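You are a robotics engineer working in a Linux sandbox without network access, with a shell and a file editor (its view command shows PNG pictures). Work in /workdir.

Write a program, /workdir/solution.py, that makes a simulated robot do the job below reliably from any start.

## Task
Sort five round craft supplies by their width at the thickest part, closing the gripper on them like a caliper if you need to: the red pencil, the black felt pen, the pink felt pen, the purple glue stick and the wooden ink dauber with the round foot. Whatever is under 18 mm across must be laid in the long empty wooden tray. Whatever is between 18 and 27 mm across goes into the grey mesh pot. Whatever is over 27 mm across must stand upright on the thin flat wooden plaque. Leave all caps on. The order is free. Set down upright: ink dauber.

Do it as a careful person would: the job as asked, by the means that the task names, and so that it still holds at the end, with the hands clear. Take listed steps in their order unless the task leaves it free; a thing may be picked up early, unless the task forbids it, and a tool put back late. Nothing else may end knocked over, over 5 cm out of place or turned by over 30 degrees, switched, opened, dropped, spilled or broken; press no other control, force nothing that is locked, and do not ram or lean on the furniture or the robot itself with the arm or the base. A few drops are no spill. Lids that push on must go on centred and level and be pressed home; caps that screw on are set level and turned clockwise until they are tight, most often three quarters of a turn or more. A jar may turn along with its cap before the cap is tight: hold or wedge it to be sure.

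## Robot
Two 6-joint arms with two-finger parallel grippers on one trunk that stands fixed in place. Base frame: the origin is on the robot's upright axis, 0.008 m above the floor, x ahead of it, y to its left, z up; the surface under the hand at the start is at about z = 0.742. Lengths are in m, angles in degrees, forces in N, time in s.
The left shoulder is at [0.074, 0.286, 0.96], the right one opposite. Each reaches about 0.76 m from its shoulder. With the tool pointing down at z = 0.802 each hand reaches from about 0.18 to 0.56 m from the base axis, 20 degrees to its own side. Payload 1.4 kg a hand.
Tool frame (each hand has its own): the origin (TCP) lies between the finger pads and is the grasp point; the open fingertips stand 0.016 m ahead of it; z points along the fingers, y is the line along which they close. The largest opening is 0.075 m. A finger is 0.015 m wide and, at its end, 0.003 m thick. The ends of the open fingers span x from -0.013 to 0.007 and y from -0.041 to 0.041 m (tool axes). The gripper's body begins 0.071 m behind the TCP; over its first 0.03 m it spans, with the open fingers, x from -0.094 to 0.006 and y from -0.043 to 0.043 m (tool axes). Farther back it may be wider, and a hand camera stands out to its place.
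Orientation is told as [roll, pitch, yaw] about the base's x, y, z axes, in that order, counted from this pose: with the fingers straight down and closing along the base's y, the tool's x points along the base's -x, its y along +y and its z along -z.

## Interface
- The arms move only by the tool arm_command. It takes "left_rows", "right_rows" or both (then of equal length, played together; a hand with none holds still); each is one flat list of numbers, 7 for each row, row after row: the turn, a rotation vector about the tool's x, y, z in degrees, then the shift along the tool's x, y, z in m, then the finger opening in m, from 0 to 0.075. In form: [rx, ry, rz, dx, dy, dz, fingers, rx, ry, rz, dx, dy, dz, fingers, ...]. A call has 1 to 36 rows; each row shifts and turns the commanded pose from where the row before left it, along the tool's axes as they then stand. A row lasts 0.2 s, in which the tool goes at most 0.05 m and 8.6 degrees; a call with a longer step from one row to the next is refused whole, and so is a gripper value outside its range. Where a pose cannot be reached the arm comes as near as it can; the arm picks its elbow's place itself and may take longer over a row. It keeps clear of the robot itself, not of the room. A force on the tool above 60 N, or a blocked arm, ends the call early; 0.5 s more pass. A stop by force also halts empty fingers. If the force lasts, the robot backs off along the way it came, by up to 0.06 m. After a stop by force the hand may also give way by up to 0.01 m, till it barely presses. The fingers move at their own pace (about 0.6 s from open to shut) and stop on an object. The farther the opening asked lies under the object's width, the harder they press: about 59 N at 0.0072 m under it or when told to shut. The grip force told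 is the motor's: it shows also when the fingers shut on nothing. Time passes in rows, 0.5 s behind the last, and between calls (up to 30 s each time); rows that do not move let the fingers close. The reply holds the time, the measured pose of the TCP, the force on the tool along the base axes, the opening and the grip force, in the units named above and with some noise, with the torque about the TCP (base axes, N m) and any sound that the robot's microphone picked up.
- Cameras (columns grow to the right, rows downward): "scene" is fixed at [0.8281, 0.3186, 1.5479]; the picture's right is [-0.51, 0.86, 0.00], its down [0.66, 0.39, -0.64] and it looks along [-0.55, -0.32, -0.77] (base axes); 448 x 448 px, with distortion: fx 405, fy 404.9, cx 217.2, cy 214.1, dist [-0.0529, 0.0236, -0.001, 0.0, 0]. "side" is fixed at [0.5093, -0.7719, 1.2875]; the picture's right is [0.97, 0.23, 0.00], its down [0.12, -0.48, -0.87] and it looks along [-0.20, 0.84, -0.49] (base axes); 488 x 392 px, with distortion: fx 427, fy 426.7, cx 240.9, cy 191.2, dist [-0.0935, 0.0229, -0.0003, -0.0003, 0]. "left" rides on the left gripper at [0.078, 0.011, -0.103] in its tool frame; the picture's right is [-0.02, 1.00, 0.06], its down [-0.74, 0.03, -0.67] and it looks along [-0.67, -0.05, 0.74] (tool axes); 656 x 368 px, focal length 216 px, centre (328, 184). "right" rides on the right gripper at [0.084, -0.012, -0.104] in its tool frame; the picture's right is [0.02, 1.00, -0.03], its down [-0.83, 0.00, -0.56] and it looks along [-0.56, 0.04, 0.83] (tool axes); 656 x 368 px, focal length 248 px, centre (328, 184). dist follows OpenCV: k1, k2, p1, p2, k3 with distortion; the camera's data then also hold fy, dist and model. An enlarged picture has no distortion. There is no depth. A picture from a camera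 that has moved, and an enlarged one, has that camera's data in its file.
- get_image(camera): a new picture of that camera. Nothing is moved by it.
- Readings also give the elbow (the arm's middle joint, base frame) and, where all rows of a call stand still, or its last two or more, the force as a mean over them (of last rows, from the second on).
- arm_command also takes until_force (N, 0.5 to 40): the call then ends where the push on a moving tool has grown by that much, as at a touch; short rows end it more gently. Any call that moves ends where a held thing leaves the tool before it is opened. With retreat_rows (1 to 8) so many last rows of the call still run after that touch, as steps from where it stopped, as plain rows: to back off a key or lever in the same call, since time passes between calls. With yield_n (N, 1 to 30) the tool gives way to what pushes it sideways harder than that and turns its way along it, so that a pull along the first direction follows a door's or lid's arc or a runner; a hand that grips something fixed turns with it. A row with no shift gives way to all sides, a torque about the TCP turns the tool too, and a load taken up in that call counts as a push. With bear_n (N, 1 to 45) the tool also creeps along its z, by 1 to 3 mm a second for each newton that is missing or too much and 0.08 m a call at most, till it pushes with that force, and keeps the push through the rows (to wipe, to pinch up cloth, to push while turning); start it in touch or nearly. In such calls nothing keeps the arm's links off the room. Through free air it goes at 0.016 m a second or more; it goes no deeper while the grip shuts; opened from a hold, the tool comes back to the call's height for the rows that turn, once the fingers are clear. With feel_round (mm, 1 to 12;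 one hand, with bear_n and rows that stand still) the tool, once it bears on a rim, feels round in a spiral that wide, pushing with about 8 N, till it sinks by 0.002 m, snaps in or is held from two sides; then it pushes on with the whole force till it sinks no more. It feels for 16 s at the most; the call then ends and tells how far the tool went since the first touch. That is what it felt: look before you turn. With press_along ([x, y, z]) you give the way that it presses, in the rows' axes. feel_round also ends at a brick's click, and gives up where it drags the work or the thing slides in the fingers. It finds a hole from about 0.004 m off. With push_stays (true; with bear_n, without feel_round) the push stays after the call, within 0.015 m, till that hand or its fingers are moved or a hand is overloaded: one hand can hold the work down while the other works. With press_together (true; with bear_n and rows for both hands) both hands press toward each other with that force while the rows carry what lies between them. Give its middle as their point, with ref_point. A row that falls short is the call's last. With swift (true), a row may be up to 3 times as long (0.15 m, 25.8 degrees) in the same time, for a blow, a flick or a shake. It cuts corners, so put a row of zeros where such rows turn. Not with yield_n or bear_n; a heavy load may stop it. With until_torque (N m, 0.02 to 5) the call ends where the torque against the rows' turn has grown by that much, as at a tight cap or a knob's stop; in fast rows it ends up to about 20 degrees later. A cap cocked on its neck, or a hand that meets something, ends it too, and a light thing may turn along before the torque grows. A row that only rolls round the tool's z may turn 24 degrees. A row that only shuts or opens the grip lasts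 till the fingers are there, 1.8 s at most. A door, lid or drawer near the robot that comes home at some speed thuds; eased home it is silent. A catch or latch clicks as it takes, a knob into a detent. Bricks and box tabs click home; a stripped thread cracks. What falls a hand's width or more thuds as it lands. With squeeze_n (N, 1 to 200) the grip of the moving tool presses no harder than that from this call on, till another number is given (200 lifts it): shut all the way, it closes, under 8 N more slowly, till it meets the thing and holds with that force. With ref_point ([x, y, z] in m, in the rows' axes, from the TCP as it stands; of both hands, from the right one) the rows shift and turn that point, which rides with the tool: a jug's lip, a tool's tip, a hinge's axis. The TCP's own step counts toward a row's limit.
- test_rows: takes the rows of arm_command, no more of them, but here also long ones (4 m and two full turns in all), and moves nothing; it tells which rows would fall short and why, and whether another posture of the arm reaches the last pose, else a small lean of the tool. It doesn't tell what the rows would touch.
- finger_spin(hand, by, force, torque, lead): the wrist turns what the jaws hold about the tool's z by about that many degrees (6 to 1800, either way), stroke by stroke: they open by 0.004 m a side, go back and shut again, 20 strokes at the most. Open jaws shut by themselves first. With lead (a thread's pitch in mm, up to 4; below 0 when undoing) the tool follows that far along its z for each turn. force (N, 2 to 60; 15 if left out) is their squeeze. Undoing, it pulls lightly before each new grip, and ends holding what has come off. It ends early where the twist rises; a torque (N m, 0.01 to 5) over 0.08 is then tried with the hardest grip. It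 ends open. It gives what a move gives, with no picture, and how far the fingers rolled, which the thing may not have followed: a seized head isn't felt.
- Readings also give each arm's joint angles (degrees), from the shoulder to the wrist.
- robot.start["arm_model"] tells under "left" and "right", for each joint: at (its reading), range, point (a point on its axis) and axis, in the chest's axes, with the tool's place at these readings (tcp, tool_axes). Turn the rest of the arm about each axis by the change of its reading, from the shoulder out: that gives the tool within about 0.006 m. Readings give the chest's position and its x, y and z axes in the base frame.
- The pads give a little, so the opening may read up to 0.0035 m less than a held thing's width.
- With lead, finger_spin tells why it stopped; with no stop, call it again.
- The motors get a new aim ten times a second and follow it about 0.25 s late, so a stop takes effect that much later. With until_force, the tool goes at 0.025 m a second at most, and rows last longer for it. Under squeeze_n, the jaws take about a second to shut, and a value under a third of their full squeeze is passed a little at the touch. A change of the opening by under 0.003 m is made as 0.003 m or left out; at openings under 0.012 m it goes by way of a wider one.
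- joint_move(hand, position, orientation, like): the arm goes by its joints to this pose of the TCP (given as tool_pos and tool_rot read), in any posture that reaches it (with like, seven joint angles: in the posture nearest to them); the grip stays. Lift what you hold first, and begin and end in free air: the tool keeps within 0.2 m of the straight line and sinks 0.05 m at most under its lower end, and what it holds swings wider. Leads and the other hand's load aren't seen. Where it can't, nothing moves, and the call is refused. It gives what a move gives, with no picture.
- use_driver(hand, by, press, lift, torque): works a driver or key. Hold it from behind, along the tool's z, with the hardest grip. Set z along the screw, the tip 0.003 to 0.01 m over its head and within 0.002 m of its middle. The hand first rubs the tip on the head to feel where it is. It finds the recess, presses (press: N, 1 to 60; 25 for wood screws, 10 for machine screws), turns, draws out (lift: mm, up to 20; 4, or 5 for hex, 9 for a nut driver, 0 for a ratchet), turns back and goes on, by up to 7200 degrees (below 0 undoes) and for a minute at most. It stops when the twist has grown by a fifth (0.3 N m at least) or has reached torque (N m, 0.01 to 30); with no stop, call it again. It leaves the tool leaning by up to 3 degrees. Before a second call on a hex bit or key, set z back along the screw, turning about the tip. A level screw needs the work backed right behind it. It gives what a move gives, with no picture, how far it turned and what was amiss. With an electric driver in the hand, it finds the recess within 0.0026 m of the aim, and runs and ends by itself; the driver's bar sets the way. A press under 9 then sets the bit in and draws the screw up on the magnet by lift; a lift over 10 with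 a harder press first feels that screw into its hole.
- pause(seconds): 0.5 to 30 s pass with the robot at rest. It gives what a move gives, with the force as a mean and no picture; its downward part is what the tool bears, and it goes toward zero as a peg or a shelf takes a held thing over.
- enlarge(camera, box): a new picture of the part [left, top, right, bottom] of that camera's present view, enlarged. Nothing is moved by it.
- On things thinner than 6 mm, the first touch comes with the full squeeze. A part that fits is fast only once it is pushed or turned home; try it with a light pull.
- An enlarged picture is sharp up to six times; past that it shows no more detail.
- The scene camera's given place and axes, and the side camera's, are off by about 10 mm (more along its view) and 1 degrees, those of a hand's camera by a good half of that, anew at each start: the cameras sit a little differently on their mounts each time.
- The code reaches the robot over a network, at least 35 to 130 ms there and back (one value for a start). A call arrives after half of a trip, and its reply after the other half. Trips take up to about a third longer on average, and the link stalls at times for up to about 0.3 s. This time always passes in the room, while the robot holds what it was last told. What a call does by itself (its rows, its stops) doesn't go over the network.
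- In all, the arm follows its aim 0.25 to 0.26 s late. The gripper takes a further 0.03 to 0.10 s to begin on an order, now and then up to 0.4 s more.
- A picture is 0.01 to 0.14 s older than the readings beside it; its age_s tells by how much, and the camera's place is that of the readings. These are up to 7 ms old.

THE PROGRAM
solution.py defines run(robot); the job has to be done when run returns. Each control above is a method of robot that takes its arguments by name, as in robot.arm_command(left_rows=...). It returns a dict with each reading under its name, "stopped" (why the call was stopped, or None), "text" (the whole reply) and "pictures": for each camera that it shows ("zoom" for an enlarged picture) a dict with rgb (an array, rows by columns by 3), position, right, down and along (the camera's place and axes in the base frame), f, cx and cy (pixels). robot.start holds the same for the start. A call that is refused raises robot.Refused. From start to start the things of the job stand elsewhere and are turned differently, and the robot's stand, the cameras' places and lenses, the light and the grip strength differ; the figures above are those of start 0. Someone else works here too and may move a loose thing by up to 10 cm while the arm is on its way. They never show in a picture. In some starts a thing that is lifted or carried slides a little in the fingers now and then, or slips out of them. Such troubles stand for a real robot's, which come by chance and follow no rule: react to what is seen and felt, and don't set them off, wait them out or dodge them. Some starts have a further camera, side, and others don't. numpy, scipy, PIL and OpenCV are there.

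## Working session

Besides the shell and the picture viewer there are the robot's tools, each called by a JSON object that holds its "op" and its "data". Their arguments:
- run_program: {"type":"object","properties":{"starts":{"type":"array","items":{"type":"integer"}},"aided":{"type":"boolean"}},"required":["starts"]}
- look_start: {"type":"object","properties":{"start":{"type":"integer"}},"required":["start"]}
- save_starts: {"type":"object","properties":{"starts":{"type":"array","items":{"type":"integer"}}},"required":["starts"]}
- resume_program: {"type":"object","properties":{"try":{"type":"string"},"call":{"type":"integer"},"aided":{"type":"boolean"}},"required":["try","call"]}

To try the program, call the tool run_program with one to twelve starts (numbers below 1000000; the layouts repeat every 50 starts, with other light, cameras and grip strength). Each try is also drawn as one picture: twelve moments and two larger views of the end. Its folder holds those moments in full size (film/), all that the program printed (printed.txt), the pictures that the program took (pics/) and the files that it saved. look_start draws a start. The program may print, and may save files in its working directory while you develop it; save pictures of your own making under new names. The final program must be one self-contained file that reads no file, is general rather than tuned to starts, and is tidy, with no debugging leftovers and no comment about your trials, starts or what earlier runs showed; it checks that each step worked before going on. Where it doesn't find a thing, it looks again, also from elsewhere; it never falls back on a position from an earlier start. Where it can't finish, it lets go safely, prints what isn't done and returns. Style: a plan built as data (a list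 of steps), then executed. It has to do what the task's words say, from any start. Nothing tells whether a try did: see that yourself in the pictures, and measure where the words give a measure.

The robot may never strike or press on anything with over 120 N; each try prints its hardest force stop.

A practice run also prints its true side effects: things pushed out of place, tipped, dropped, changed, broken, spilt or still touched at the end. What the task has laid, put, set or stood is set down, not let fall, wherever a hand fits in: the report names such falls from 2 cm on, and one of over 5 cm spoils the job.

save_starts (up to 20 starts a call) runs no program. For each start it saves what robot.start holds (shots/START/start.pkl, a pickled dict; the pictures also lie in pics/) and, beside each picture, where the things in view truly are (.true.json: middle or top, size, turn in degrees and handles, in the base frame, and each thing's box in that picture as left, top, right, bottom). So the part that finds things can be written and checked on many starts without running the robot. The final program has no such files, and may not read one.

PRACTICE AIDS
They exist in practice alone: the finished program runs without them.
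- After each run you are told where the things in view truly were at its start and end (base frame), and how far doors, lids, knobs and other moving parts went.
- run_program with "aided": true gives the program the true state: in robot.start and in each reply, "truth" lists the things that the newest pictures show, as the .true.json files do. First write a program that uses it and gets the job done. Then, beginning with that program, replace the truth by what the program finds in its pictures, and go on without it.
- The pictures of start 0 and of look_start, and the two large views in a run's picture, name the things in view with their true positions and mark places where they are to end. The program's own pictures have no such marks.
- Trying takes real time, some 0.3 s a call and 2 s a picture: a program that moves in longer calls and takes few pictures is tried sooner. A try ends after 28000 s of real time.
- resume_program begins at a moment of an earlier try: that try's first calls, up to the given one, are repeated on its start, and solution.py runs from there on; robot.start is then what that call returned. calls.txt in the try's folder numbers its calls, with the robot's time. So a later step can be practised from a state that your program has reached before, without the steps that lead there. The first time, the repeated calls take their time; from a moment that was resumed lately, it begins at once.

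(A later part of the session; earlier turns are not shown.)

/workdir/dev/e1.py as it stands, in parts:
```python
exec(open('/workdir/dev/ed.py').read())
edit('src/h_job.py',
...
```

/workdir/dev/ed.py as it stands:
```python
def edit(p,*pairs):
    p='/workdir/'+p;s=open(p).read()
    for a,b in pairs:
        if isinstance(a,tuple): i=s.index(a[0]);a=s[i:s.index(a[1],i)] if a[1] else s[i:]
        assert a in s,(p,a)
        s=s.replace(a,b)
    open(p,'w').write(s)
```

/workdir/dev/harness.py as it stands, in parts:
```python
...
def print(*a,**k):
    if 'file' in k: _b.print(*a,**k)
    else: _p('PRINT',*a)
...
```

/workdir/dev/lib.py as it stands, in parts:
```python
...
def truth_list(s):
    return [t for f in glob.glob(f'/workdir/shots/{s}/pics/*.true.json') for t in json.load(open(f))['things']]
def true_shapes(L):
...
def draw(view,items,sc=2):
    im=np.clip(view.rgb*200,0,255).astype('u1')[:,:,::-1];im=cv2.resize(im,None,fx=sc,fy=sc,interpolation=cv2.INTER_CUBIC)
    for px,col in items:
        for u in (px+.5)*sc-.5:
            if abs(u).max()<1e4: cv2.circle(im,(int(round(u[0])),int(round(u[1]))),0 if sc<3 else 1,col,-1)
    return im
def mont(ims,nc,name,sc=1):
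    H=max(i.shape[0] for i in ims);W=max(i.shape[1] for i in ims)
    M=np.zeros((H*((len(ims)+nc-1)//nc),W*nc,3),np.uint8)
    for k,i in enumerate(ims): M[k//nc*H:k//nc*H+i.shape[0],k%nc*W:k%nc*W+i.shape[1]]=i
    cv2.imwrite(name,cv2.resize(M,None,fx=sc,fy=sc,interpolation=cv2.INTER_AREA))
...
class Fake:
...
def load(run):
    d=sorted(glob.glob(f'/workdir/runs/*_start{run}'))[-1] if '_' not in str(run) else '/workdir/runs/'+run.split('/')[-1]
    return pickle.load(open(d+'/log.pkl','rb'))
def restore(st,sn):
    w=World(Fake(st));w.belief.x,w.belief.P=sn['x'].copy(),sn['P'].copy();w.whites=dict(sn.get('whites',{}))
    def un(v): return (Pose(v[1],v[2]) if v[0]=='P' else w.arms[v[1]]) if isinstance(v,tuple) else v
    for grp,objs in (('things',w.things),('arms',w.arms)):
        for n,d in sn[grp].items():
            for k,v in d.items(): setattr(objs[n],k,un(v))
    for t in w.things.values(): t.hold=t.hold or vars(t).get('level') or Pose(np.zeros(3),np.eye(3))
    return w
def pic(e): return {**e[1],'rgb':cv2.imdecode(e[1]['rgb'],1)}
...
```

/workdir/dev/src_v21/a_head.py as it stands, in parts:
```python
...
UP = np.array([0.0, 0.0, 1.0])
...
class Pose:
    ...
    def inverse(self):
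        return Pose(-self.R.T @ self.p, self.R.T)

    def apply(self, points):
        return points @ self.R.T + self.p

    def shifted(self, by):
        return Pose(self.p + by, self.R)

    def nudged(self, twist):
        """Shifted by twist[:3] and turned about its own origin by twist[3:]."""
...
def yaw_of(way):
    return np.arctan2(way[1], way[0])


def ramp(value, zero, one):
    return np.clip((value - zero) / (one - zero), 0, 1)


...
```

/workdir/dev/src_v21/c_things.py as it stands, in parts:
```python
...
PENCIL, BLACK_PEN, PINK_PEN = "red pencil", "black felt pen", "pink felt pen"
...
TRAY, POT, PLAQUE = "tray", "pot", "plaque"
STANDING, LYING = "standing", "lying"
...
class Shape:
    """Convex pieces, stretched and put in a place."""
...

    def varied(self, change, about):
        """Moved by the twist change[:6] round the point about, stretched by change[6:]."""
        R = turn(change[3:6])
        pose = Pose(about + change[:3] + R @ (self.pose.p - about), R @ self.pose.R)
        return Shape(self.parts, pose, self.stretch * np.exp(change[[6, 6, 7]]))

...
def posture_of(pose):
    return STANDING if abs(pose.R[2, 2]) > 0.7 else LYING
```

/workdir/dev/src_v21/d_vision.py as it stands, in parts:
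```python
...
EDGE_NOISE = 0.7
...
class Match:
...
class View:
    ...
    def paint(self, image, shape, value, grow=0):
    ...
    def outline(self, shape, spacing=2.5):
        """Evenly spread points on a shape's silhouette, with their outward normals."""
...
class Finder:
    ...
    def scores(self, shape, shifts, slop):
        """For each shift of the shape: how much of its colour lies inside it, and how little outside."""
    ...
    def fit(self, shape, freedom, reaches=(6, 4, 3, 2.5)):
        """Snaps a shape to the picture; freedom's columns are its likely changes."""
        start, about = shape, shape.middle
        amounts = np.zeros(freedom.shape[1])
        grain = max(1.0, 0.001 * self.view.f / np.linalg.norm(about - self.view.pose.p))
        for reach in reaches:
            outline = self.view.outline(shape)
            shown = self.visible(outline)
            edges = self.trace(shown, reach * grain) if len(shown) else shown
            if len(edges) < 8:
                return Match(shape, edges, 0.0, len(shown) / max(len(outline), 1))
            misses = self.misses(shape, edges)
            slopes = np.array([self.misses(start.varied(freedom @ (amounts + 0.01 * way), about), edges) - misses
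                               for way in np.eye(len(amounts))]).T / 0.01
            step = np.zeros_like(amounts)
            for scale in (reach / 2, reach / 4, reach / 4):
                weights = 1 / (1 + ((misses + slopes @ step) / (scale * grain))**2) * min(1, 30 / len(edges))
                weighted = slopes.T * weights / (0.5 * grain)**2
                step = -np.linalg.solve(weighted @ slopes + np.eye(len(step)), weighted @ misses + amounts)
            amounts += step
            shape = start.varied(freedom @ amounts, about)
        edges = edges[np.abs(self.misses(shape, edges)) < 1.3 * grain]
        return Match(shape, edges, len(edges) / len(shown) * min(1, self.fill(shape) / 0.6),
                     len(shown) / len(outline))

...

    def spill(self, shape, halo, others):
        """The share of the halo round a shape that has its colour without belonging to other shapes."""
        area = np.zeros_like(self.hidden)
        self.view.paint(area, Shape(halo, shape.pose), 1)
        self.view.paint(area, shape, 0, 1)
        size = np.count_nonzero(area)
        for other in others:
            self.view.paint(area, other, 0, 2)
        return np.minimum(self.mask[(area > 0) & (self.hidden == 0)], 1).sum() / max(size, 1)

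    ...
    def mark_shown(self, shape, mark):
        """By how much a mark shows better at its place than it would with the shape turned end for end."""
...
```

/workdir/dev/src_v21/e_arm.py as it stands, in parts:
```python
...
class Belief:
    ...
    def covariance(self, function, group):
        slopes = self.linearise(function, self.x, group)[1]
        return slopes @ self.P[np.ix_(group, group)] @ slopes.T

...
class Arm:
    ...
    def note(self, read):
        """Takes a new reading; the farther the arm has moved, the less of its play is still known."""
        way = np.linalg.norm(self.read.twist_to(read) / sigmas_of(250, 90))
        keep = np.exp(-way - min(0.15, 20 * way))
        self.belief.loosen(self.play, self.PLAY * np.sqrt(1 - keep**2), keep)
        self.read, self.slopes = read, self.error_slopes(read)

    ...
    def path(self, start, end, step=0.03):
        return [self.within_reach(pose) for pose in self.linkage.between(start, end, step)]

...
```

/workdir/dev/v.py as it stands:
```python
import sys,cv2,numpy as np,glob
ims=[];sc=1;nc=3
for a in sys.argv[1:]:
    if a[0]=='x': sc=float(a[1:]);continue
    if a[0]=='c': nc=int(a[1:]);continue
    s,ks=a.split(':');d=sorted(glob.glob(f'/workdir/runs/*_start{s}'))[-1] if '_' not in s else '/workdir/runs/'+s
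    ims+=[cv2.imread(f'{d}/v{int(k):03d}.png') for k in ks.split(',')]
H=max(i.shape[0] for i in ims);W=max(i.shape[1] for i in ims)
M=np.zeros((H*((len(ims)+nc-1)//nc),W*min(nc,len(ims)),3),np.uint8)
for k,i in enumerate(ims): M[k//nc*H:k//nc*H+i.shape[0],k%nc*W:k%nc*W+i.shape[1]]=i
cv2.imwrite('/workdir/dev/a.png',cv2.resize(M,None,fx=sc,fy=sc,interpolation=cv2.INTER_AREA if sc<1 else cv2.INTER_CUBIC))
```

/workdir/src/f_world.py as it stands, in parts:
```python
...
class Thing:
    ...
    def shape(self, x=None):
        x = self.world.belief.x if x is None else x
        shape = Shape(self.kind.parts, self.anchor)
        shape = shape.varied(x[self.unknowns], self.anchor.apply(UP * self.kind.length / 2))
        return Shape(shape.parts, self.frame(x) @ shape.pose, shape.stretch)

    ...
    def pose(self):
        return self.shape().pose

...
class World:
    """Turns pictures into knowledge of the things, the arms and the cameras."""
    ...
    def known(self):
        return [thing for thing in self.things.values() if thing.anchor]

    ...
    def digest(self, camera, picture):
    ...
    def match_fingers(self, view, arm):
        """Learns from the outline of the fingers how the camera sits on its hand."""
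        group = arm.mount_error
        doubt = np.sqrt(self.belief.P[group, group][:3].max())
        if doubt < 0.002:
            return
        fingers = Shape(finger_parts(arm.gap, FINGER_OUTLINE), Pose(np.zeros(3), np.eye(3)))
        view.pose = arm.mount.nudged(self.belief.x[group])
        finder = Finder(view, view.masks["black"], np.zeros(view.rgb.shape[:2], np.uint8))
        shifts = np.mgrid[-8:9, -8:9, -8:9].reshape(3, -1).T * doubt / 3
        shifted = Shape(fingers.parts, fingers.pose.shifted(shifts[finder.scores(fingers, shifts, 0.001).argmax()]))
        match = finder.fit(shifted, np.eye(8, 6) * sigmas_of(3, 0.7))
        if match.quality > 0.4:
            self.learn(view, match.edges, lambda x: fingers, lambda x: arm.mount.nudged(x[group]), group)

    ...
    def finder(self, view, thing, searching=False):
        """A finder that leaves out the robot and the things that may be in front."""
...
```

```bash
cd /workdir && export OMP_NUM_THREADS=1; sed -n '64,77p;94,109p;173,190p' runs/022_start18024/out.txt | cut -c1-170; cat > dev/t14.py <<'E'
exec(open('/workdir/dev/lib.py').read())
st,log=load(18024)
for k in list(range(0,4))+list(range(19,30))+list(range(42,56)):
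    w=restore(st,log[k+1][2]);t=w.things[PENCIL];T=w.things[TRAY]
    e=T.pose.inverse().apply(t.pose.apply(np.outer([0,t.length],UP)))
    print(k,log[k][0],'trust %.2f votes %.2f'%(t.trust,t.end_votes),'held' if t.carrier else '',e[:,:2].ravel()*1000,'yaw %.0f'%np.degrees(yaw_of(t.pose.R[:,2])))
E
python dev/t14.py
```

```text
STEP place black felt pen cpu 17
  approach left 316,120,770 yaw -22 tilt -1 open 20 dip 15 cost 0.3
    #47 102s l n14 p 311.4,119.1,806.0 r -3,1,-24 F -4,2,1 g 11.8/24 
  [16] left 0.2s pink:100/100 red:98/79 blac:99/45 tray:91/54 glue:97/60
    #49 104s l n7 p 311.1,119.8,782.7 r -3,1,-23 F -1,-0,2 g 11.8/24 
  [17] left 0.2s pink:99/85 blac:97/44 red:98/67 tray:91/51 glue:100/36
    #51 106s l n5 p 315.1,117.5,769.3 r -3,0,-23 F -1,1,1 g 11.8/24 
  [18] left 0.1s pink:100/72 blac:99/44 red:98/59 tray:95/48 glue:100/25
    #53 108s l n3 p 313.7,118.5,769.7 r -3,1,-23 F -1,1,1 g 11.8/24 
  -> True -0.2,-0.5,1.5,-0.2,-0.1,-0.0
    #54 109s l n3 p 312.0,119.3,769.7 r -3,1,-23 F -3,2,1 g 19.7/0 
    #55 111s l n9 p 308.3,121.9,845.4 r -3,2,-23 F 0,-0,-2 g 19.7/0 
STEP check black felt pen cpu 17
  [19] left 0.2s red:100/100 GATE pink:100/100 GATE tray:88/74 GATE glue:97/93 blac:100/100
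STEP place red pencil cpu 19
  approach right 288,55,765 yaw -22 tilt -0 open 15 dip 15 cost 0.5
    #67 139s r n15 p 291.3,59.3,809.3 r -1,-1,-22 F -3,-4,0 g 7.3/48 
  [24] right 0.2s blac:100/100 pink:100/77 glue:99/69 tray:100/50 red:100/38
    #69 141s r n8 p 291.6,62.5,786.6 r -1,-1,-22 F 0,-0,2 g 7.3/47 
  [25] right 0.2s blac:82/100 pink:100/78 red:100/38 tray:100/48 glue:97/46
    #71 143s r n5 p 289.7,63.7,775.4 r 0,-1,-21 F -0,-1,4 g 7.3/47 
  [26] right 0.2s blac:82/100 pink:100/78 red:100/38 tray:100/46 glue:100/31
    #73 145s r n3 p 290.0,63.6,775.3 r 0,-1,-21 F 1,-0,3 g 7.3/48 
    #74 146s r n3 p 289.9,63.6,774.6 r 0,-0,-22 F -0,-1,4 g 7.3/48 
    #75 147s r n3 p 289.4,63.8,774.4 r -0,-0,-22 F -2,-4,4 g 7.3/48 
  -> True -0.1,1.9,5.5,0.3,0.4,0.1
    #76 149s r n3 p 288.6,62.3,768.8 r -0,-1,-22 F -1,-2,2 g 15.3/0 
    #77 151s r n9 p 287.9,59.8,841.5 r -1,-0,-22 F 1,1,-2 g 15.3/0 
STEP check red pencil cpu 19
  [27] right 0.2s blac:99/100 pink:100/79 tray:100/53 glue:94/82 red:100/86
STEP check glue stick cpu 24
  [43] right 0.1s pot:94/59 ?glue[]
    #124 248s r n31 p 250.2,-474.4,972.8 r -2,1,-20 F 3,-2,1 g 33.6/0 
  [44] scene 0.2s tray:77/98 pot:95/100 plaq:94/84 red:86/94 pink:67/100 blac:100/100 ink:90/100 ?glue[]
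  [45] side 0.1s pot:93/94 plaq:87/71 tray:69/42 ink:94/100
    #127 253s l n19 p 300.6,198.9,949.0 r -3,6,-17 F 0,1,2 g 19.7/0 
  [46] left 0.2s tray:70/97 red:100/100 pink:96/100 blac:100/100 plaq:84/53 pot:96/45 ink:95/87
STEP survey cpu 25
    #129 257s l n16 p 251.2,482.3,964.1 r -2,-1,18 F 3,3,1 g 19.7/0 
  [47] scene 1.5s tray:77/98 pot:93/100 plaq:92/84 red:82/96 pink:71/100 blac:100/100 ink:90/100 ?tray[53,46] ?pink[76,72] ?glue[]
  [48] side 0.2s pot:90/95 plaq:85/70 ink:94/100 tray:81/46 ?pink[2,-7] ?glue[]
    #132 263s l n18 p 302.1,197.9,949.2 r -3,7,-17 F 0,0,2 g 19.7/0 
  [49] left 0.2s tray:82/98 blac:100/100 plaq:90/49 pot:94/45 red:100/100 ink:95/87 pink:97/100
    #134 268s l n16 p 249.7,482.0,962.2 r -2,-1,19 F 4,3,1 g 19.7/0 
    #135 272s r n19 p 301.0,-198.6,957.8 r -2,7,15 F 0,0,1 g 29.6/0 
  [50] right 0.2s tray:79/100 red:95/98 pink:91/100 blac:98/53 plaq:82/52 ink:100/91
STEP pick red pencil cpu 27
  approach left 274,62,765 yaw -22 tilt -0 open 17 dip 30 cost 1.6
0 scene trust 0.90 votes 0.03  [ 31.8 246.1 -96.7 127.9] yaw 21
1 side trust 1.61 votes 3.39  [ 30.2 245.9 -97.9 127.8] yaw 21
2 left trust 2.00 votes 3.47  [  24.7  242.6 -102.6  125. ] yaw 21
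3 right trust 2.00 votes 3.25  [  25.   241.5 -102.3  124.2] yaw 21
19 left trust 2.00 votes 1.53  [  11.1  231.9 -115.5  111.7] yaw 21
20 right trust 2.00 votes 1.35  [  12.8  231.4 -114.1  112.7] yaw 21
21 right trust 2.00 votes 1.31  [  13.   231.1 -114.2  112.5] yaw 21
22 right trust 2.00 votes 1.13 held [  15.9  232.4 -111.6  114. ] yaw 21
23 right trust 2.00 votes 1.13 held [ 86.5  34.2 -87.5  33.3] yaw -22
24 right trust 2.00 votes 1.13 held [ 86.7  32.9 -87.3  33.2] yaw -22
25 right trust 2.00 votes 1.13 held [ 88.2  32.9 -85.7  32.3] yaw -22
26 right trust 0.65 votes 1.13  [ 87.9  32.5 -86.   32.1] yaw -22
27 right trust 1.58 votes 1.13  [ 85.8  34.7 -88.3  35.6] yaw -23
28 left trust 2.00 votes 1.13  [ 83.9  32.9 -89.8  34.6] yaw -23
29 left trust 2.00 votes 1.13  [ 83.7  32.5 -89.9  34.2] yaw -23
42 right trust 2.00 votes 0.56  [ 84.6  35.6 -89.5  35.6] yaw -22
43 right trust 2.00 votes 0.56  [ 84.6  35.6 -89.5  35.6] yaw -22
44 scene trust 2.00 votes 0.36  [ 84.7  35.2 -89.3  35.6] yaw -23
45 side trust 2.00 votes 0.36  [ 84.7  35.3 -89.3  35.6] yaw -23
46 left trust 0.65 votes 0.36  [ 83.7  35.8 -90.2  36.5] yaw -22
47 scene trust 1.33 votes 0.17  [ 83.8  35.5 -90.2  36.3] yaw -23
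48 side trust 1.33 votes 0.17  [ 83.8  35.6 -90.1  36.4] yaw -22
49 left trust 2.00 votes 0.04  [ 83.4  35.  -90.5  34.8] yaw -22
50 right trust 2.00 votes 0.15  [-70.3  34.2 103.6  34.1] yaw 158
51 left trust 2.00 votes 0.35  [-71.   34.9 102.8  34.9] yaw 158
52 left trust 2.00 votes 0.35  [-70.8  34.7 103.   35.1] yaw 158
53 left trust 2.00 votes 0.35 held [-67.7  36.  105.9  34.3] yaw 157
54 left trust 2.00 votes 0.35 held [-80.4  34.   93.3  34.8] yaw 158
55 left trust 2.00 votes 0.35 held [-85.8  33.8  87.9  34.8] yaw 158
```

```bash
cd /workdir && python dev/v.py 18024:2,19,22,27,50,59 c3
```

```text
(no output)
```

View /workdir/dev/a.png

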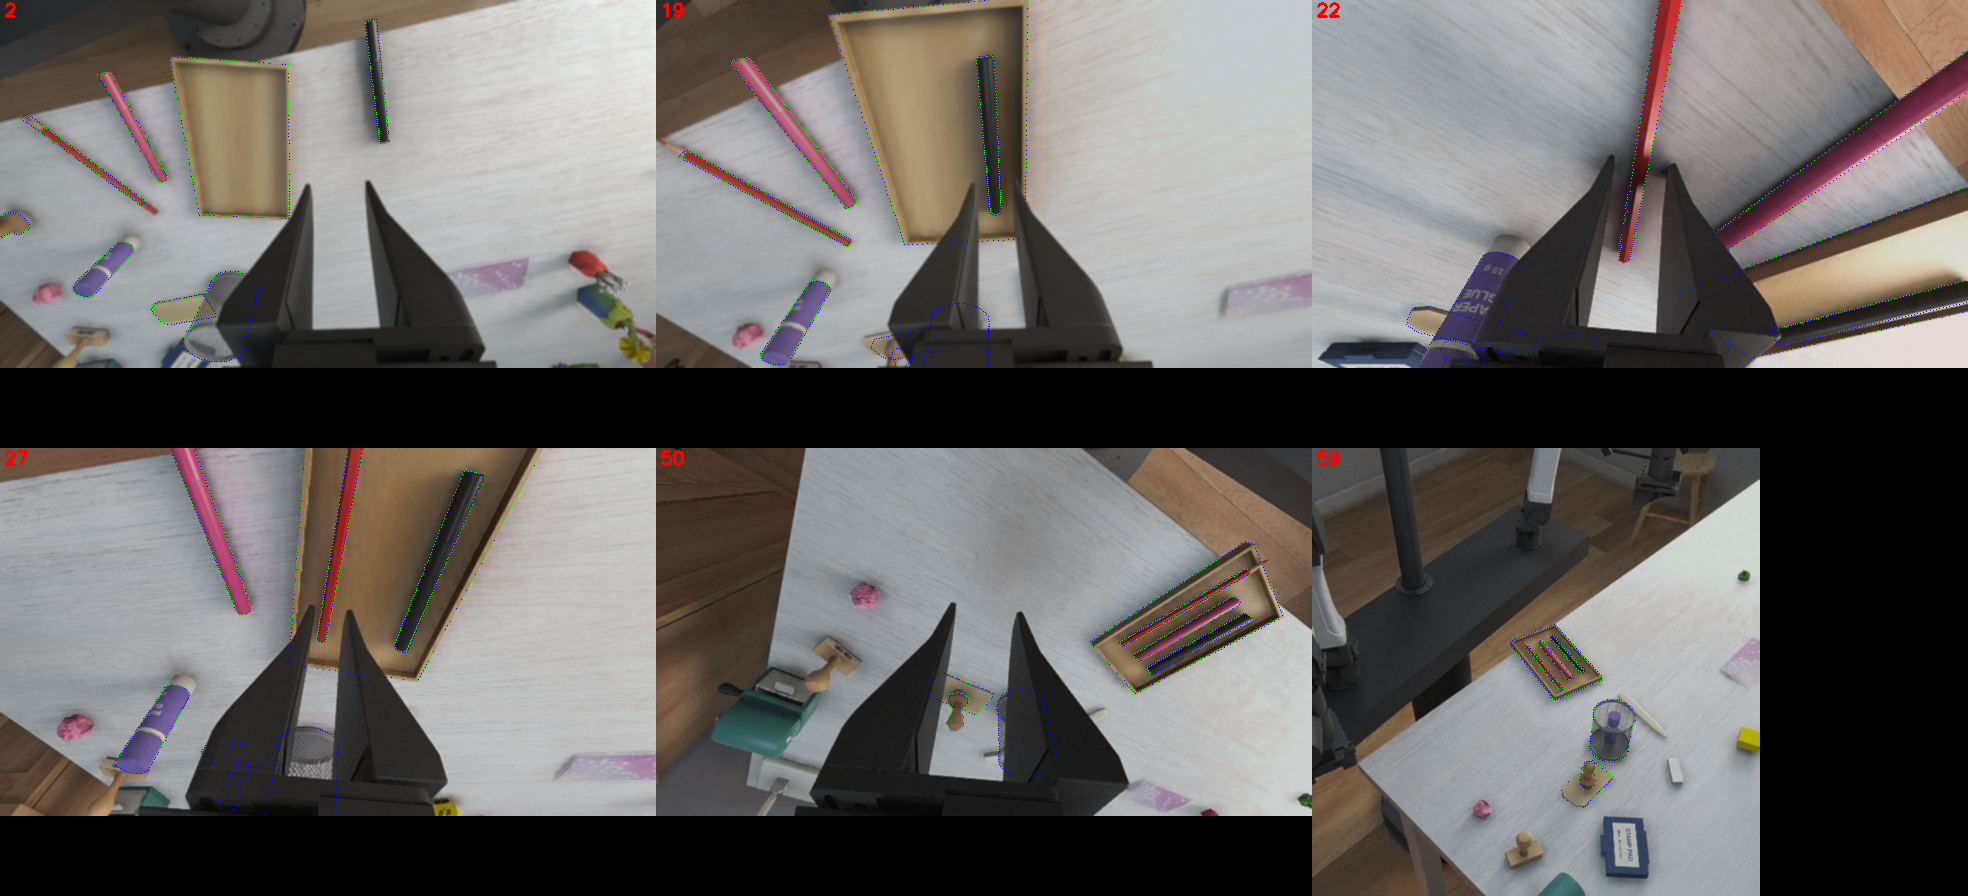

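```bash
cd /workdir && export OMP_NUM_THREADS=1; cat dev/c2.py; python dev/c2.py 18024:red:0,1,2,3,4,11,12,16; cat > dev/t15.py <<'E'
exec(open('/workdir/dev/lib.py').read())
st,log=load(18024)
for k in range(0,22):
    w=restore(st,log[k+1][2]);t=w.things[PENCIL];g=w.things[PINK_PEN]
    ax=t.pose.R[:,2]
    f=lambda x:np.array([(t.shape(x).middle-g.shape(x).middle)@ax])
    print(k,log[k][0],'votes %.2f'%t.end_votes,'axial %.1f +- %.1f'%(f(w.belief.x)[0]*1000,1000*w.belief.covariance(f,np.r_[t.unknowns,g.unknowns])[0,0]**.5),end=' | ')
E
python dev/t15.py
```

```text
exec(open('/workdir/dev/lib.py').read())
ims=[]
for a in sys.argv[1:]:
    run,name,ks=a.split(':');st,log=load(run);name=[n for n in KINDS if n.startswith(name)][0]
    for k in map(int,ks.split(',')):
        w,v=after(st,log,k);t=w.things[name]
        im=crop(v,t,[rgb8(v)],size=260)[0];cv2.putText(im,f'{run}:{k} {t.end_votes:.2f}',(3,12),0,.45,(0,0,255),1);ims.append(im)
mont(ims,5,'/workdir/dev/a.png')
0 scene votes 0.03 axial -18.8 +- 3.4 | 1 side votes 3.39 axial -16.4 +- 2.7 | 2 left votes 3.47 axial -14.4 +- 1.7 | 3 right votes 3.25 axial -13.2 +- 1.3 | 4 right votes 3.25 axial -12.9 +- 1.3 | 5 right votes 3.25 axial -12.8 +- 1.3 | 6 right votes 3.25 axial -12.0 +- 1.3 | 7 right votes 3.25 axial -12.0 +- 1.3 | 8 right votes 3.25 axial -12.0 +- 1.4 | 9 right votes 3.25 axial -12.0 +- 1.5 | 10 right votes 3.25 axial -11.9 +- 1.5 | 11 right votes 3.25 axial -12.0 +- 1.6 | 12 left votes 3.25 axial -12.0 +- 1.5 | 13 left votes 3.25 axial -12.0 +- 1.6 | 14 left votes 3.25 axial -12.0 +- 1.6 | 15 left votes 3.25 axial -12.0 +- 1.7 | 16 left votes 3.25 axial -12.6 +- 1.6 | 17 left votes 3.16 axial -9.3 +- 1.3 | 18 left votes 2.81 axial -7.0 +- 1.1 | 19 left votes 1.53 axial 3.5 +- 1.1 | 20 right votes 1.35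 axial 2.9 +- 1.0 | 21 right votes 1.31 axial 3.3 +- 1.0 | 
```

View /workdir/dev/a.png

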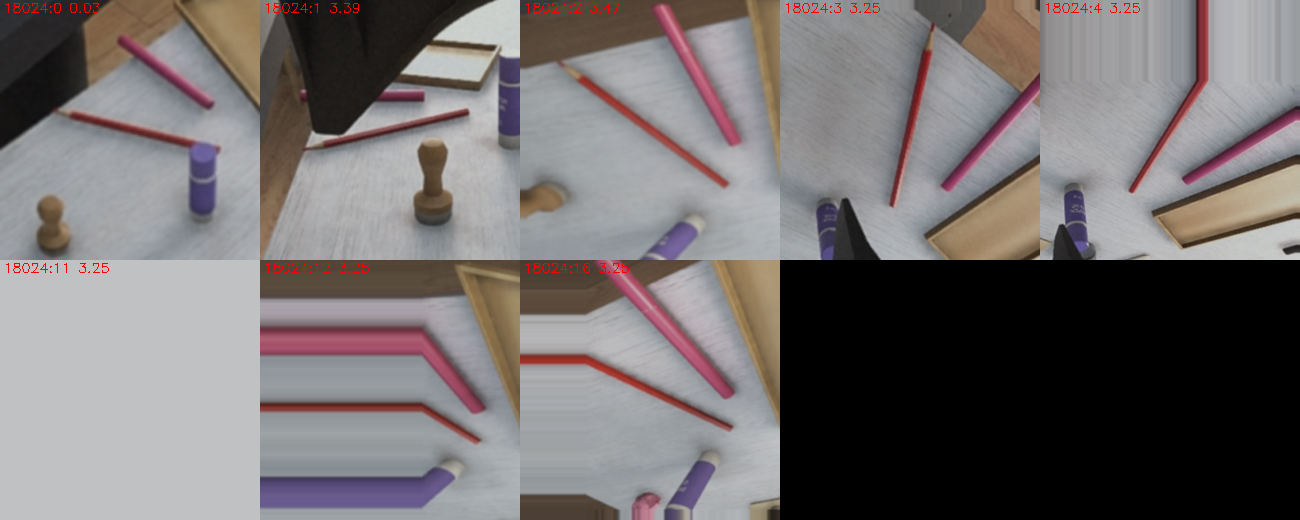

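```bash
cd /workdir && ls runs | tail -3 && diff -rq src dev/src_v21; sed -n '/def digest/,/def look_into_pot/p;/def track/,/def learn/p' src/f_world.py
```

```text
022_start22031
022_start23032
022_start9010
Files src/f_world.py and dev/src_v21/f_world.py differ
    def digest(self, camera, picture):
        view, arm = View(picture, self.table(), self.whites.get(camera)), self.arms.get(camera)
        self.whites[camera] = view.white
        if arm:
            arm.note(view.told @ arm.mount.inverse())
            view.eye, view.unknowns = arm.camera, np.r_[arm.unknowns, arm.mount_error]
            self.match_fingers(view, arm)
        else:
            view.eye, view.unknowns = lambda x: view.told.nudged(x[self.fixed[camera]]), self.fixed[camera]
        view.pose = view.eye(self.belief.x)
        if self.doubt(view)[3:].max() > 1.2 * DEG:
            self.align(view, arm)
        view.noise, view.robot = EDGE_NOISE, self.robot_mask(view, arm)
        for thing in self.by_weight(view):
            thing.weigh(self.track(view, thing))
        for thing in self.things.values():
            if not (thing.sure or thing.carrier):
                self.search(view, thing)
        self.look_into_pot(view)
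        return view

    def by_weight(self, view):
        """The known things; first those that are well trusted and show large."""
        def weight(thing):
            return thing.trust * np.sqrt(np.sum(view.lookup(view.robot, view.outline(thing.shape()).pixels, 1) == 0))

        return sorted(self.known(), key=weight, reverse=True)

    def align(self, view, arm):
        """Finds roughly how a doubtful camera is turned, trying several things as the first clue."""
        view.noise, view.robot = 8 * EDGE_NOISE, self.robot_mask(view, arm)
        belief, things, outcomes = self.belief, self.by_weight(view), []
        before = belief.x, belief.P
        for first in range(3):
            belief.x, belief.P = map(np.copy, before)
            view.pose = view.eye(belief.x)
            evidence = sum(self.track(view, thing) for thing in things[first:] + things[:first])
            outcomes.append((evidence, belief.x, belief.P, view.pose))
        _, belief.x, belief.P, view.pose = max(outcomes, key=lambda outcome: outcome[0])

    def look_into_pot(self, view):
    def track(self, view, thing):
        """Looks for a thing where it should be, and tells how much speaks for its resting there."""
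        thing.loosen(self.SWAY if thing.carrier else 0.005 * self.AT_REST)
        finder, shape = self.finder(view, thing), thing.shape()
        outline = view.outline(shape, spacing=7)
        if len(finder.visible(outline)) <= (0.15 if thing.carrier else 0.25) * len(outline):
            return 0.0
        middle = Pose(shape.pose.inverse().apply(shape.middle), np.eye(3))

        def seen_from_here(x):
            pose = view.pose @ view.eye(x).inverse() @ thing.shape(x).pose @ middle
            return np.r_[(shape.pose @ middle).twist_to(pose), x[thing.unknowns[6:]]]

        spread = self.belief.covariance(seen_from_here, self.group(view, thing))
        spread += np.diag(np.r_[sigmas_of(3, 4) if thing.carrier else sigmas_of(0.7, 0.5), 0.015, 0.005] ** 2)
        across = np.linalg.svd([shape.middle - view.pose.p])[2][1:]
        reach = 0.004 + 3 * np.sqrt(np.linalg.eigvalsh(across @ spread[:3, :3] @ across.T)[-1])
        grid = np.mgrid[-1:1:25j, -1:1:25j].reshape(2, -1).T
        shifts = reach * grid @ across
        best = np.argmax(finder.scores(shape, shifts, 0.001 + reach / 20) - 0.1 * np.sum(grid**2, axis=1))
        match = self.match(finder, thing, Shape(shape.parts, shape.pose.shifted(shifts[best]), shape.stretch),
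                           1.5 * np.linalg.cholesky(spread))
        if match.quality > 0.5 and not self.accept(view, thing, match):
            match.quality = 0.45
        return 0.0 if thing.carrier else match.evidence

    def search(self, view, thing):
        """Looks all over the table for a thing, or for a better match than the present one."""
        finder, kind = self.finder(view, thing, searching=True), thing.kind
        freedom = np.diag(np.r_[self.doubt(view) / 2 + sigmas_of((4, 4, 3), (2, 2, 5)), kind.spread])
        matches = [self.match(finder, thing, shape, freedom) for posture in kind.postures
                   for shape in finder.sweep(kind, posture, self.SPOTS + UP * self.table(), thing.stretch)]
        for match in matches:
            far = thing.home is not None and np.linalg.norm((match.shape.middle - thing.home)[:2]) > 0.13
            match.quality -= 0.12 * (posture_of(match.shape.pose) != kind.postures[0]) + 0.12 * far
        best = max((match for match in matches if match.shown > 0.55), key=lambda match: match.evidence, default=None)
        if best and best.evidence > max(0.0, thing.trust) + 0.15:
            self.lay(thing, best.shape.pose, self.AT_REST)
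            thing.trust, thing.end_votes = best.evidence, 0.0
            self.accept(view, thing, best)

    def match(self, finder, thing, shape, freedom):
        match = finder.fit(shape, freedom)
        if thing.kind.halo and not thing.carrier:
            others = [other.shape() for other in self.known() if other is not thing]
            match.quality -= 1.5 * finder.spill(match.shape, thing.kind.halo, others)
        return match

    def group(self, view, thing):
        """The unknowns that bear on where a thing shows in a view."""
        support = thing.carrier.unknowns if thing.carrier else self.height
        return np.unique(np.r_[view.unknowns, thing.unknowns, support])

    def accept(self, view, thing, match):
        """Learns from a match; one that the thing's known place cannot explain means that it has moved."""
        changes = [self.SLIDE] if thing.carrier else [self.AT_REST / 3, sigmas_of(8, 8)]
        for sigmas in [np.zeros(6)] + (changes if match.evidence > 0.45 else []):
            thing.loosen(sigmas)
            if self.learn(view, match.edges, thing.shape, view.eye, self.group(view, thing)):
                break
        else:
            return False
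        view.pose = view.eye(self.belief.x)
        if thing.kind.mark and abs(match.shape.pose.R[2, 2]) < 0.3 and not thing.carrier:
            vote = self.finder(view, thing).mark_shown(match.shape, thing.kind.mark)
            thing.end_votes = min(thing.end_votes, 2.5) + vote
            if thing.end_votes < 0:
                thing.turn_end_for_end()
        return True

    def learn(self, view, edges, shape_at, eye, group):
```

```bash
cd /workdir && export OMP_NUM_THREADS=1 && python - <<'E'
exec(open('dev/ed.py').read())
edit('src/c_things.py',("""    def varied(self, change, about):""","""    def shifted(self, by):
        return Shape(self.parts, self.pose.shifted(by), self.stretch)

    def varied(self, change, about):"""))
edit('src/d_vision.py',(("        return Match(shape, edges, len(edges) / len(shown) * min","    def spill("),
'''        colour = self.colour_in(shape)
        filled = ramp(colour.sum() / max(len(colour), 1), 0, 0.6)
        return Match(shape, edges, len(edges) / len(shown) * filled, len(shown) / len(outline))

    def colour_in(self, shape):
        """How much of its colour each visible pixel of a shape has."""
        area = np.zeros_like(self.hidden)
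        self.view.paint(area, shape, 1)
        return np.minimum(self.mask[(area > 0) & (self.hidden == 0)], 1)

'''))
edit('src/f_world.py',
("""        shifted = Shape(fingers.parts, fingers.pose.shifted(shifts[finder.scores(fingers, shifts, 0.001).argmax()]))
""","""        shifted = fingers.shifted(shifts[finder.scores(fingers, shifts, 0.001).argmax()])
"""),
("""        match = self.match(finder, thing, Shape(shape.parts, shape.pose.shifted(shifts[best]), shape.stretch),
                           1.5 * np.linalg.cholesky(spread))
""","""        match = self.match(finder, thing, shape.shifted(shifts[best]), 1.5 * np.linalg.cholesky(spread))
"""),
("""        match = finder.fit(shape, freedom)
        if thing.kind.halo""",'''        """Fits a thing's outline, guarding against one that has slid along it or sits on a lookalike."""
        match = finder.fit(shape, freedom)
        if thing.kind.mark and posture_of(shape.pose) == LYING and not thing.carrier:
            slid = max((match.shape.shifted(match.shape.pose.R[:, 2] * by) for by in (-0.02, -0.01, 0.01, 0.02)),
                       key=lambda other: finder.colour_in(other).sum())
            if finder.colour_in(slid).sum() > 1.04 * finder.colour_in(match.shape).sum():
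                match = finder.fit(slid, freedom)
        if thing.kind.halo'''),
("""        if thing.kind.mark and abs(match.shape.pose.R[2, 2]) < 0.3 and not thing.carrier:
            vote = self.finder(view, thing).mark_shown(match.shape, thing.kind.mark)
            thing.end_votes = min(thing.end_votes, 2.5) + vote
""","""        if thing.kind.mark and posture_of(thing.pose) == LYING and not thing.carrier:
            vote = self.finder(view, thing).mark_shown(match.shape, thing.kind.mark)
            thing.end_votes = min(thing.end_votes, 2.5) + vote * EDGE_NOISE / view.noise
"""))
E
ls shots | tr '\n' ' '; cat > dev/off6.py <<'E'
# replay from scratch until the first grasp; pencil's lengthwise error and direction
exec(open('/workdir/dev/lib.py').read())
import os
part=int(sys.argv[1])
runs=[d for d in sorted(glob.glob('/workdir/runs/0*_start*')) if int(d.split('/')[-1][:3])>=17 and not '/020' in d][part::2]
if len(sys.argv)>2: runs=[d for d in runs if d.split('start')[-1] in sys.argv[2:]]
for d in runs:
    s=int(d.split('start')[-1])%50
    if not os.path.exists(f'/workdir/shots/{s}'): continue
    try: z,S=true_shapes(truth_list(s))
    except KeyError: continue
    st,log=load(d);w=World(Fake(st));out=[]
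    for k,e in enumerate(log[:4]):
        for h,a in w.arms.items():
            r=e[2]['arms'][h];a.note(Pose(*r['read'][1:]));a.gap=r['gap']
        w.digest(e[0],pic(e));t=w.things[PENCIL]
        if not t.anchor: out.append('-');continue
        off=np.median([o.shape().middle-S[o.name].middle for o in w.known()],axis=0);ax=S[PENCIL].pose.R[:,2]
        out.append('%+.0f/%+.1f'%((t.shape().middle-S[PENCIL].middle-off)@ax*1000,t.end_votes*np.sign(ax@t.pose.R[:,2])))
    print(d.split('start')[-1],*out,*[t.name for t in w.things.values() if not t.sure],end=' | ',flush=True)
E
(python dev/off6.py 0 > /tmp/p0 2>&1 & python dev/off6.py 1 > /tmp/p1 2>&1; wait); cat /tmp/p0 /tmp/p1
```

```text
0 1 10 11 12 13 14 15 16 17 18 19 2 20 21 22 23 24 25 26 27 28 29 3 30 31 32 33 34 4 5 6 7 8 9 133 -2/+0.5 -1/+0.6 -0/+1.5 -0/+2.3 pot | 59 -0/+0.1 +0/+0.5 -0/+1.5 -0/+2.5 | 61 -1/+1.0 -1/+1.0 -0/+2.1 -0/+3.3 | 63 -0/+0.9 -0/+0.9 -1/+1.4 -0/+2.5 | 101 -0/+0.8 -3/+1.5 -2/+2.6 -2/+3.4 | 109 -3/+0.6 -3/+0.1 -2/+1.3 -1/+2.2 | 64 -1/+0.8 +2/+1.8 +2/+2.5 +1/+3.4 | 66 -2/+0.4 -1/+0.3 -0/+1.2 -1/+1.9 | 68 +1/+0.9 +1/+1.9 +2/+1.9 +1/+3.1 | 75 +1/+0.9 +1/+1.6 +1/+2.7 -0/+2.5 | 118 +2/+0.9 +1/+1.4 +1/+2.6 +2/+3.5 | 70 +1/+0.5 +1/+1.5 +2/+1.5 +1/+2.6 pot | 72 +1/+0.7 +1/+0.9 +0/+2.1 +0/+3.3 | 1000 -2/+0.5 -2/+1.2 -1/+2.1 -0/+3.3 | 11012 -2/+0.3 -1/+0.6 -0/+1.0 +0/+2.2 | 2001 +16/-0.0 +6/+0.6 +1/+1.8 +0/+3.0 | 4003 -3/+0.8 -3/+1.0 -1/+1.6 -1/+2.8 | 6006 -3/+0.8 +9/+0.1 +4/+0.9 +3/+1.1 | 8008 -4/+0.1 -0/+0.2 -1/+1.0 +0/+2.0 | 13014 +1/+0.6 +1/+0.7 -1/+1.8 -0/+3.0 | 15016 -3/-0.3 +0/+0.5 -1/+1.3 -1/+1.4 pot | 17019 +0/+0.9 +0/+0.9 -1/+1.6 -1/+2.7 | 19026 -2/+0.9 -1/+0.8 -0/+1.5 +0/+2.8 | 21029 -2/+0.1 -3/+0.2 -1/+1.4 -1/+1.7 | 23032 +0/+0.7 -1/+1.9 +0/+3.0 -1/+3.4 pot | 58 -7/+0.1 -1/+1.0 -1/+1.7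 -1/+1.9 | 60 -3/-0.0 -3/-0.0 -2/+0.6 -2/+1.1 | 62 +1/+0.4 +2/+1.4 +0/+2.4 +1/+3.4 | 78 -0/+0.9 +1/+1.7 +1/+3.0 +1/+3.4 | 104 -1/+1.0 -1/+1.0 +0/+1.6 -0/+1.9 | 184 -1/+0.7 -0/+1.3 -0/+2.1 -0/+3.0 | 65 +2/+0.8 -4/+1.2 -2/+1.4 -1/+2.6 | 67 +1/+0.5 +0/+1.5 +0/+2.7 -0/+3.3 | 69 -2/+0.6 -4/+0.6 -1/+1.1 -1/+1.2 | 80 -0/+1.0 +0/+1.9 -0/+2.9 +1/+3.2 | 68 +1/+0.9 +2/+1.7 +2/+1.8 +2/+3.0 | 71 +1/+0.5 +1/+1.5 +0/+2.5 -0/+3.4 | 73 -6/+0.3 -1/+0.3 -0/+0.3 -0/+1.2 pot | 10011 +0/+0.8 +0/+0.8 +0/+2.0 -0/+3.0 | 12013 +0/+0.9 -3/+2.0 -1/+2.5 +0/+3.4 | 3002 +2/+0.9 +1/+0.8 +1/+1.2 +0/+2.2 | 5005 -1/+0.8 -1/+1.5 -0/+1.7 -0/+2.1 | 7007 -1/+0.7 +0/+1.9 -1/+3.1 -0/+3.4 | 9010 -2/+0.5 -2/+1.5 -2/+2.1 -2/+2.6 | 14015 +3/+0.8 -0/+0.8 +2/+1.9 +0/+3.2 | 16017 +1/+0.9 +1/+1.1 +1/+2.5 +1/+3.4 | 18024 +27/-0.0 +9/+0.4 +3/+1.3 +2/+1.9 | 20027 +0/+0.6 +1/+1.4 +0/+2.4 -0/+3.3 pot | 22031 +1/+0.6 -0/+1.3 -0/+2.3 +0/+3.4 | 9010 -3/+0.6 -3/+1.6 -2/+2.1 -2/+2.7 | 
```

```bash
cd /workdir && export OMP_NUM_THREADS=1 && cat > dev/off7.py <<'E'
# each logged picture again with the present code; reports where the result differs from the logged one
exec(open('/workdir/dev/lib.py').read())
part=int(sys.argv[1]);n=0
for d in sorted(glob.glob('/workdir/runs/%s_start*'%sys.argv[2]))[part::2]:
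    st,log=load(d)
    for k in range(4,len(log)-1):
        w=restore(st,log[k][2]);w.search=lambda *a:None;w.digest(log[k][0],pic(log[k]));o=restore(st,log[k+1][2]);n+=1
        for name,t in w.things.items():
            u=o.things[name]
            if not(t.anchor and u.anchor) or t.carrier or u.carrier: continue
            e=np.linalg.norm(t.middle-u.middle)
            if e>.003: print(d.split('/')[-1],k,log[k][0],name,'%.1f'%(e*1000),flush=True)
print(n,'pictures')
E
(python dev/off7.py 0 '02[012]' > /tmp/p0 2>&1 & python dev/off7.py 1 '02[012]' > /tmp/p1 2>&1; wait); cat /tmp/p0 /tmp/p1
```

```text
020_start74 12 left ink dauber 55.1
020_start74 20 right red pencil 66.1
020_start74 26 left red pencil 6.9
020_start74 36 right red pencil 6.2
020_start74 40 right red pencil 6.0
020_start74 51 right red pencil 19.0
020_start74 55 right red pencil 18.5
020_start77 9 left ink dauber 47.4
020_start77 13 left glue stick 109.1
020_start77 17 left tray 3.5
020_start77 17 left pink felt pen 3.4
020_start77 17 left red pencil 3.0
020_start77 17 left black felt pen 6.1
020_start77 17 left glue stick 3.6
020_start77 17 left plaque 3.0
020_start77 17 left pot 3.4
020_start77 27 left black felt pen 9.8
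020_start77 33 left black felt pen 7.9
020_start77 41 right pink felt pen 35.1
020_start77 43 right black felt pen 37.3
020_start77 45 left black felt pen 34.5
020_start77 55 left pink felt pen 6.3
021_start1000 38 right pink felt pen 9.5
021_start1000 39 right pink felt pen 4.8
021_start6006 43 left red pencil 20.1
021_start6006 44 left red pencil 19.8
021_start8008 29 right pink felt pen 12.7
021_start8008 31 right pink felt pen 12.7
022_start13014 29 right red pencil 21.1
022_start15016 43 right red pencil 19.7
735 pictures
020_start76 12 left red pencil 19.9
020_start76 12 left ink dauber 90.1
020_start76 13 left ink dauber 24.6
020_start76 16 left glue stick 74.0
020_start76 17 left glue stick 7.1
020_start76 21 left glue stick 30.0
020_start76 68 side ink dauber 44.5
020_start76 76 side ink dauber 91.9
021_start12013 32 left red pencil 19.9
021_start12013 33 left red pencil 19.6
021_start12013 35 left red pencil 19.6
021_start7007 41 left red pencil 15.8
021_start9010 4 left tray 3.1
021_start9010 4 left red pencil 3.5
021_start9010 4 left glue stick 3.2
021_start9010 4 left plaque 42.1
021_start9010 4 left ink dauber 3.8
021_start9010 4 left pot 44.8
021_start9010 5 right plaque 42.5
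021_start9010 5 right pot 42.9
021_start9010 8 left glue stick 6.2
021_start9010 8 left ink dauber 29.9
021_start9010 8 left pot 28.8
021_start9010 9 right tray 16.0
021_start9010 9 right black felt pen 3.3
021_start9010 9 right ink dauber 3.2
021_start9010 9 right pot 3.3
021_start9010 20 left red pencil 3.4
021_start9010 20 left plaque 24.9
021_start9010 21 right tray 6.6
021_start9010 21 right red pencil 6.1
021_start9010 21 right ink dauber 11.0
021_start9010 21 right pot 4.6
021_start9010 37 left tray 12.8
021_start9010 37 left pink felt pen 13.4
021_start9010 37 left red pencil 15.7
021_start9010 37 left black felt pen 12.5
021_start9010 37 left plaque 11.2
021_start9010 37 left ink dauber 14.7
021_start9010 37 left pot 7.4
022_start16017 24 left red pencil 19.6
022_start16017 26 left red pencil 18.7
022_start16017 27 left red pencil 19.6
022_start16017 32 left red pencil 18.6
022_start16017 34 left red pencil 18.5
022_start16017 35 left red pencil 18.6
022_start18024 4 right red pencil 19.8
022_start18024 16 left red pencil 19.9
022_start18024 17 left red pencil 3.1
722 pictures
```

```bash
cd /workdir && export OMP_NUM_THREADS=1 && cat > dev/t16.py <<'E'
exec(open('/workdir/dev/lib.py').read())
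ims=[]
for run,k in (('6006',43),('13014',29),('15016',43),('12013',32),('7007',41),('16017',24),('16017',34),('020_start76',12),('020_start74',51)):
    st,log=load(run);w=restore(st,log[k][2]);t=w.things[PENCIL];v0=t.end_votes;m0=t.shape().middle;ax=t.pose.R[:,2]
    v=w.digest(log[k][0],pic(log[k]))
    print(run,k,'votes %.2f -> %.2f'%(v0,t.end_votes),'slide %.1f'%((t.shape().middle-m0)@ax*1000),'flip',ax@t.pose.R[:,2]<0)
    im=draw(v,[(v.outline(t.shape()).pixels,(255,0,0))],1);ims.append(im)
mont(ims,3,'/workdir/dev/a.png',.9)
E
python dev/t16.py
```

```text
6006 43 votes 3.02 -> 2.50 slide 20.5 flip False
13014 29 votes 2.65 -> 2.50 slide 21.3 flip False
15016 43 votes 2.50 -> 2.50 slide 19.7 flip False
12013 32 votes 3.13 -> 2.50 slide 20.0 flip False
7007 41 votes 2.63 -> 2.50 slide 15.5 flip False
16017 24 votes 2.61 -> 2.50 slide 20.2 flip False
16017 34 votes 3.08 -> 2.50 slide 18.5 flip False
020_start76 12 votes 3.25 -> 3.25 slide -0.0 flip False
020_start74 51 votes 0.04 -> 0.04 slide -18.7 flip False
```

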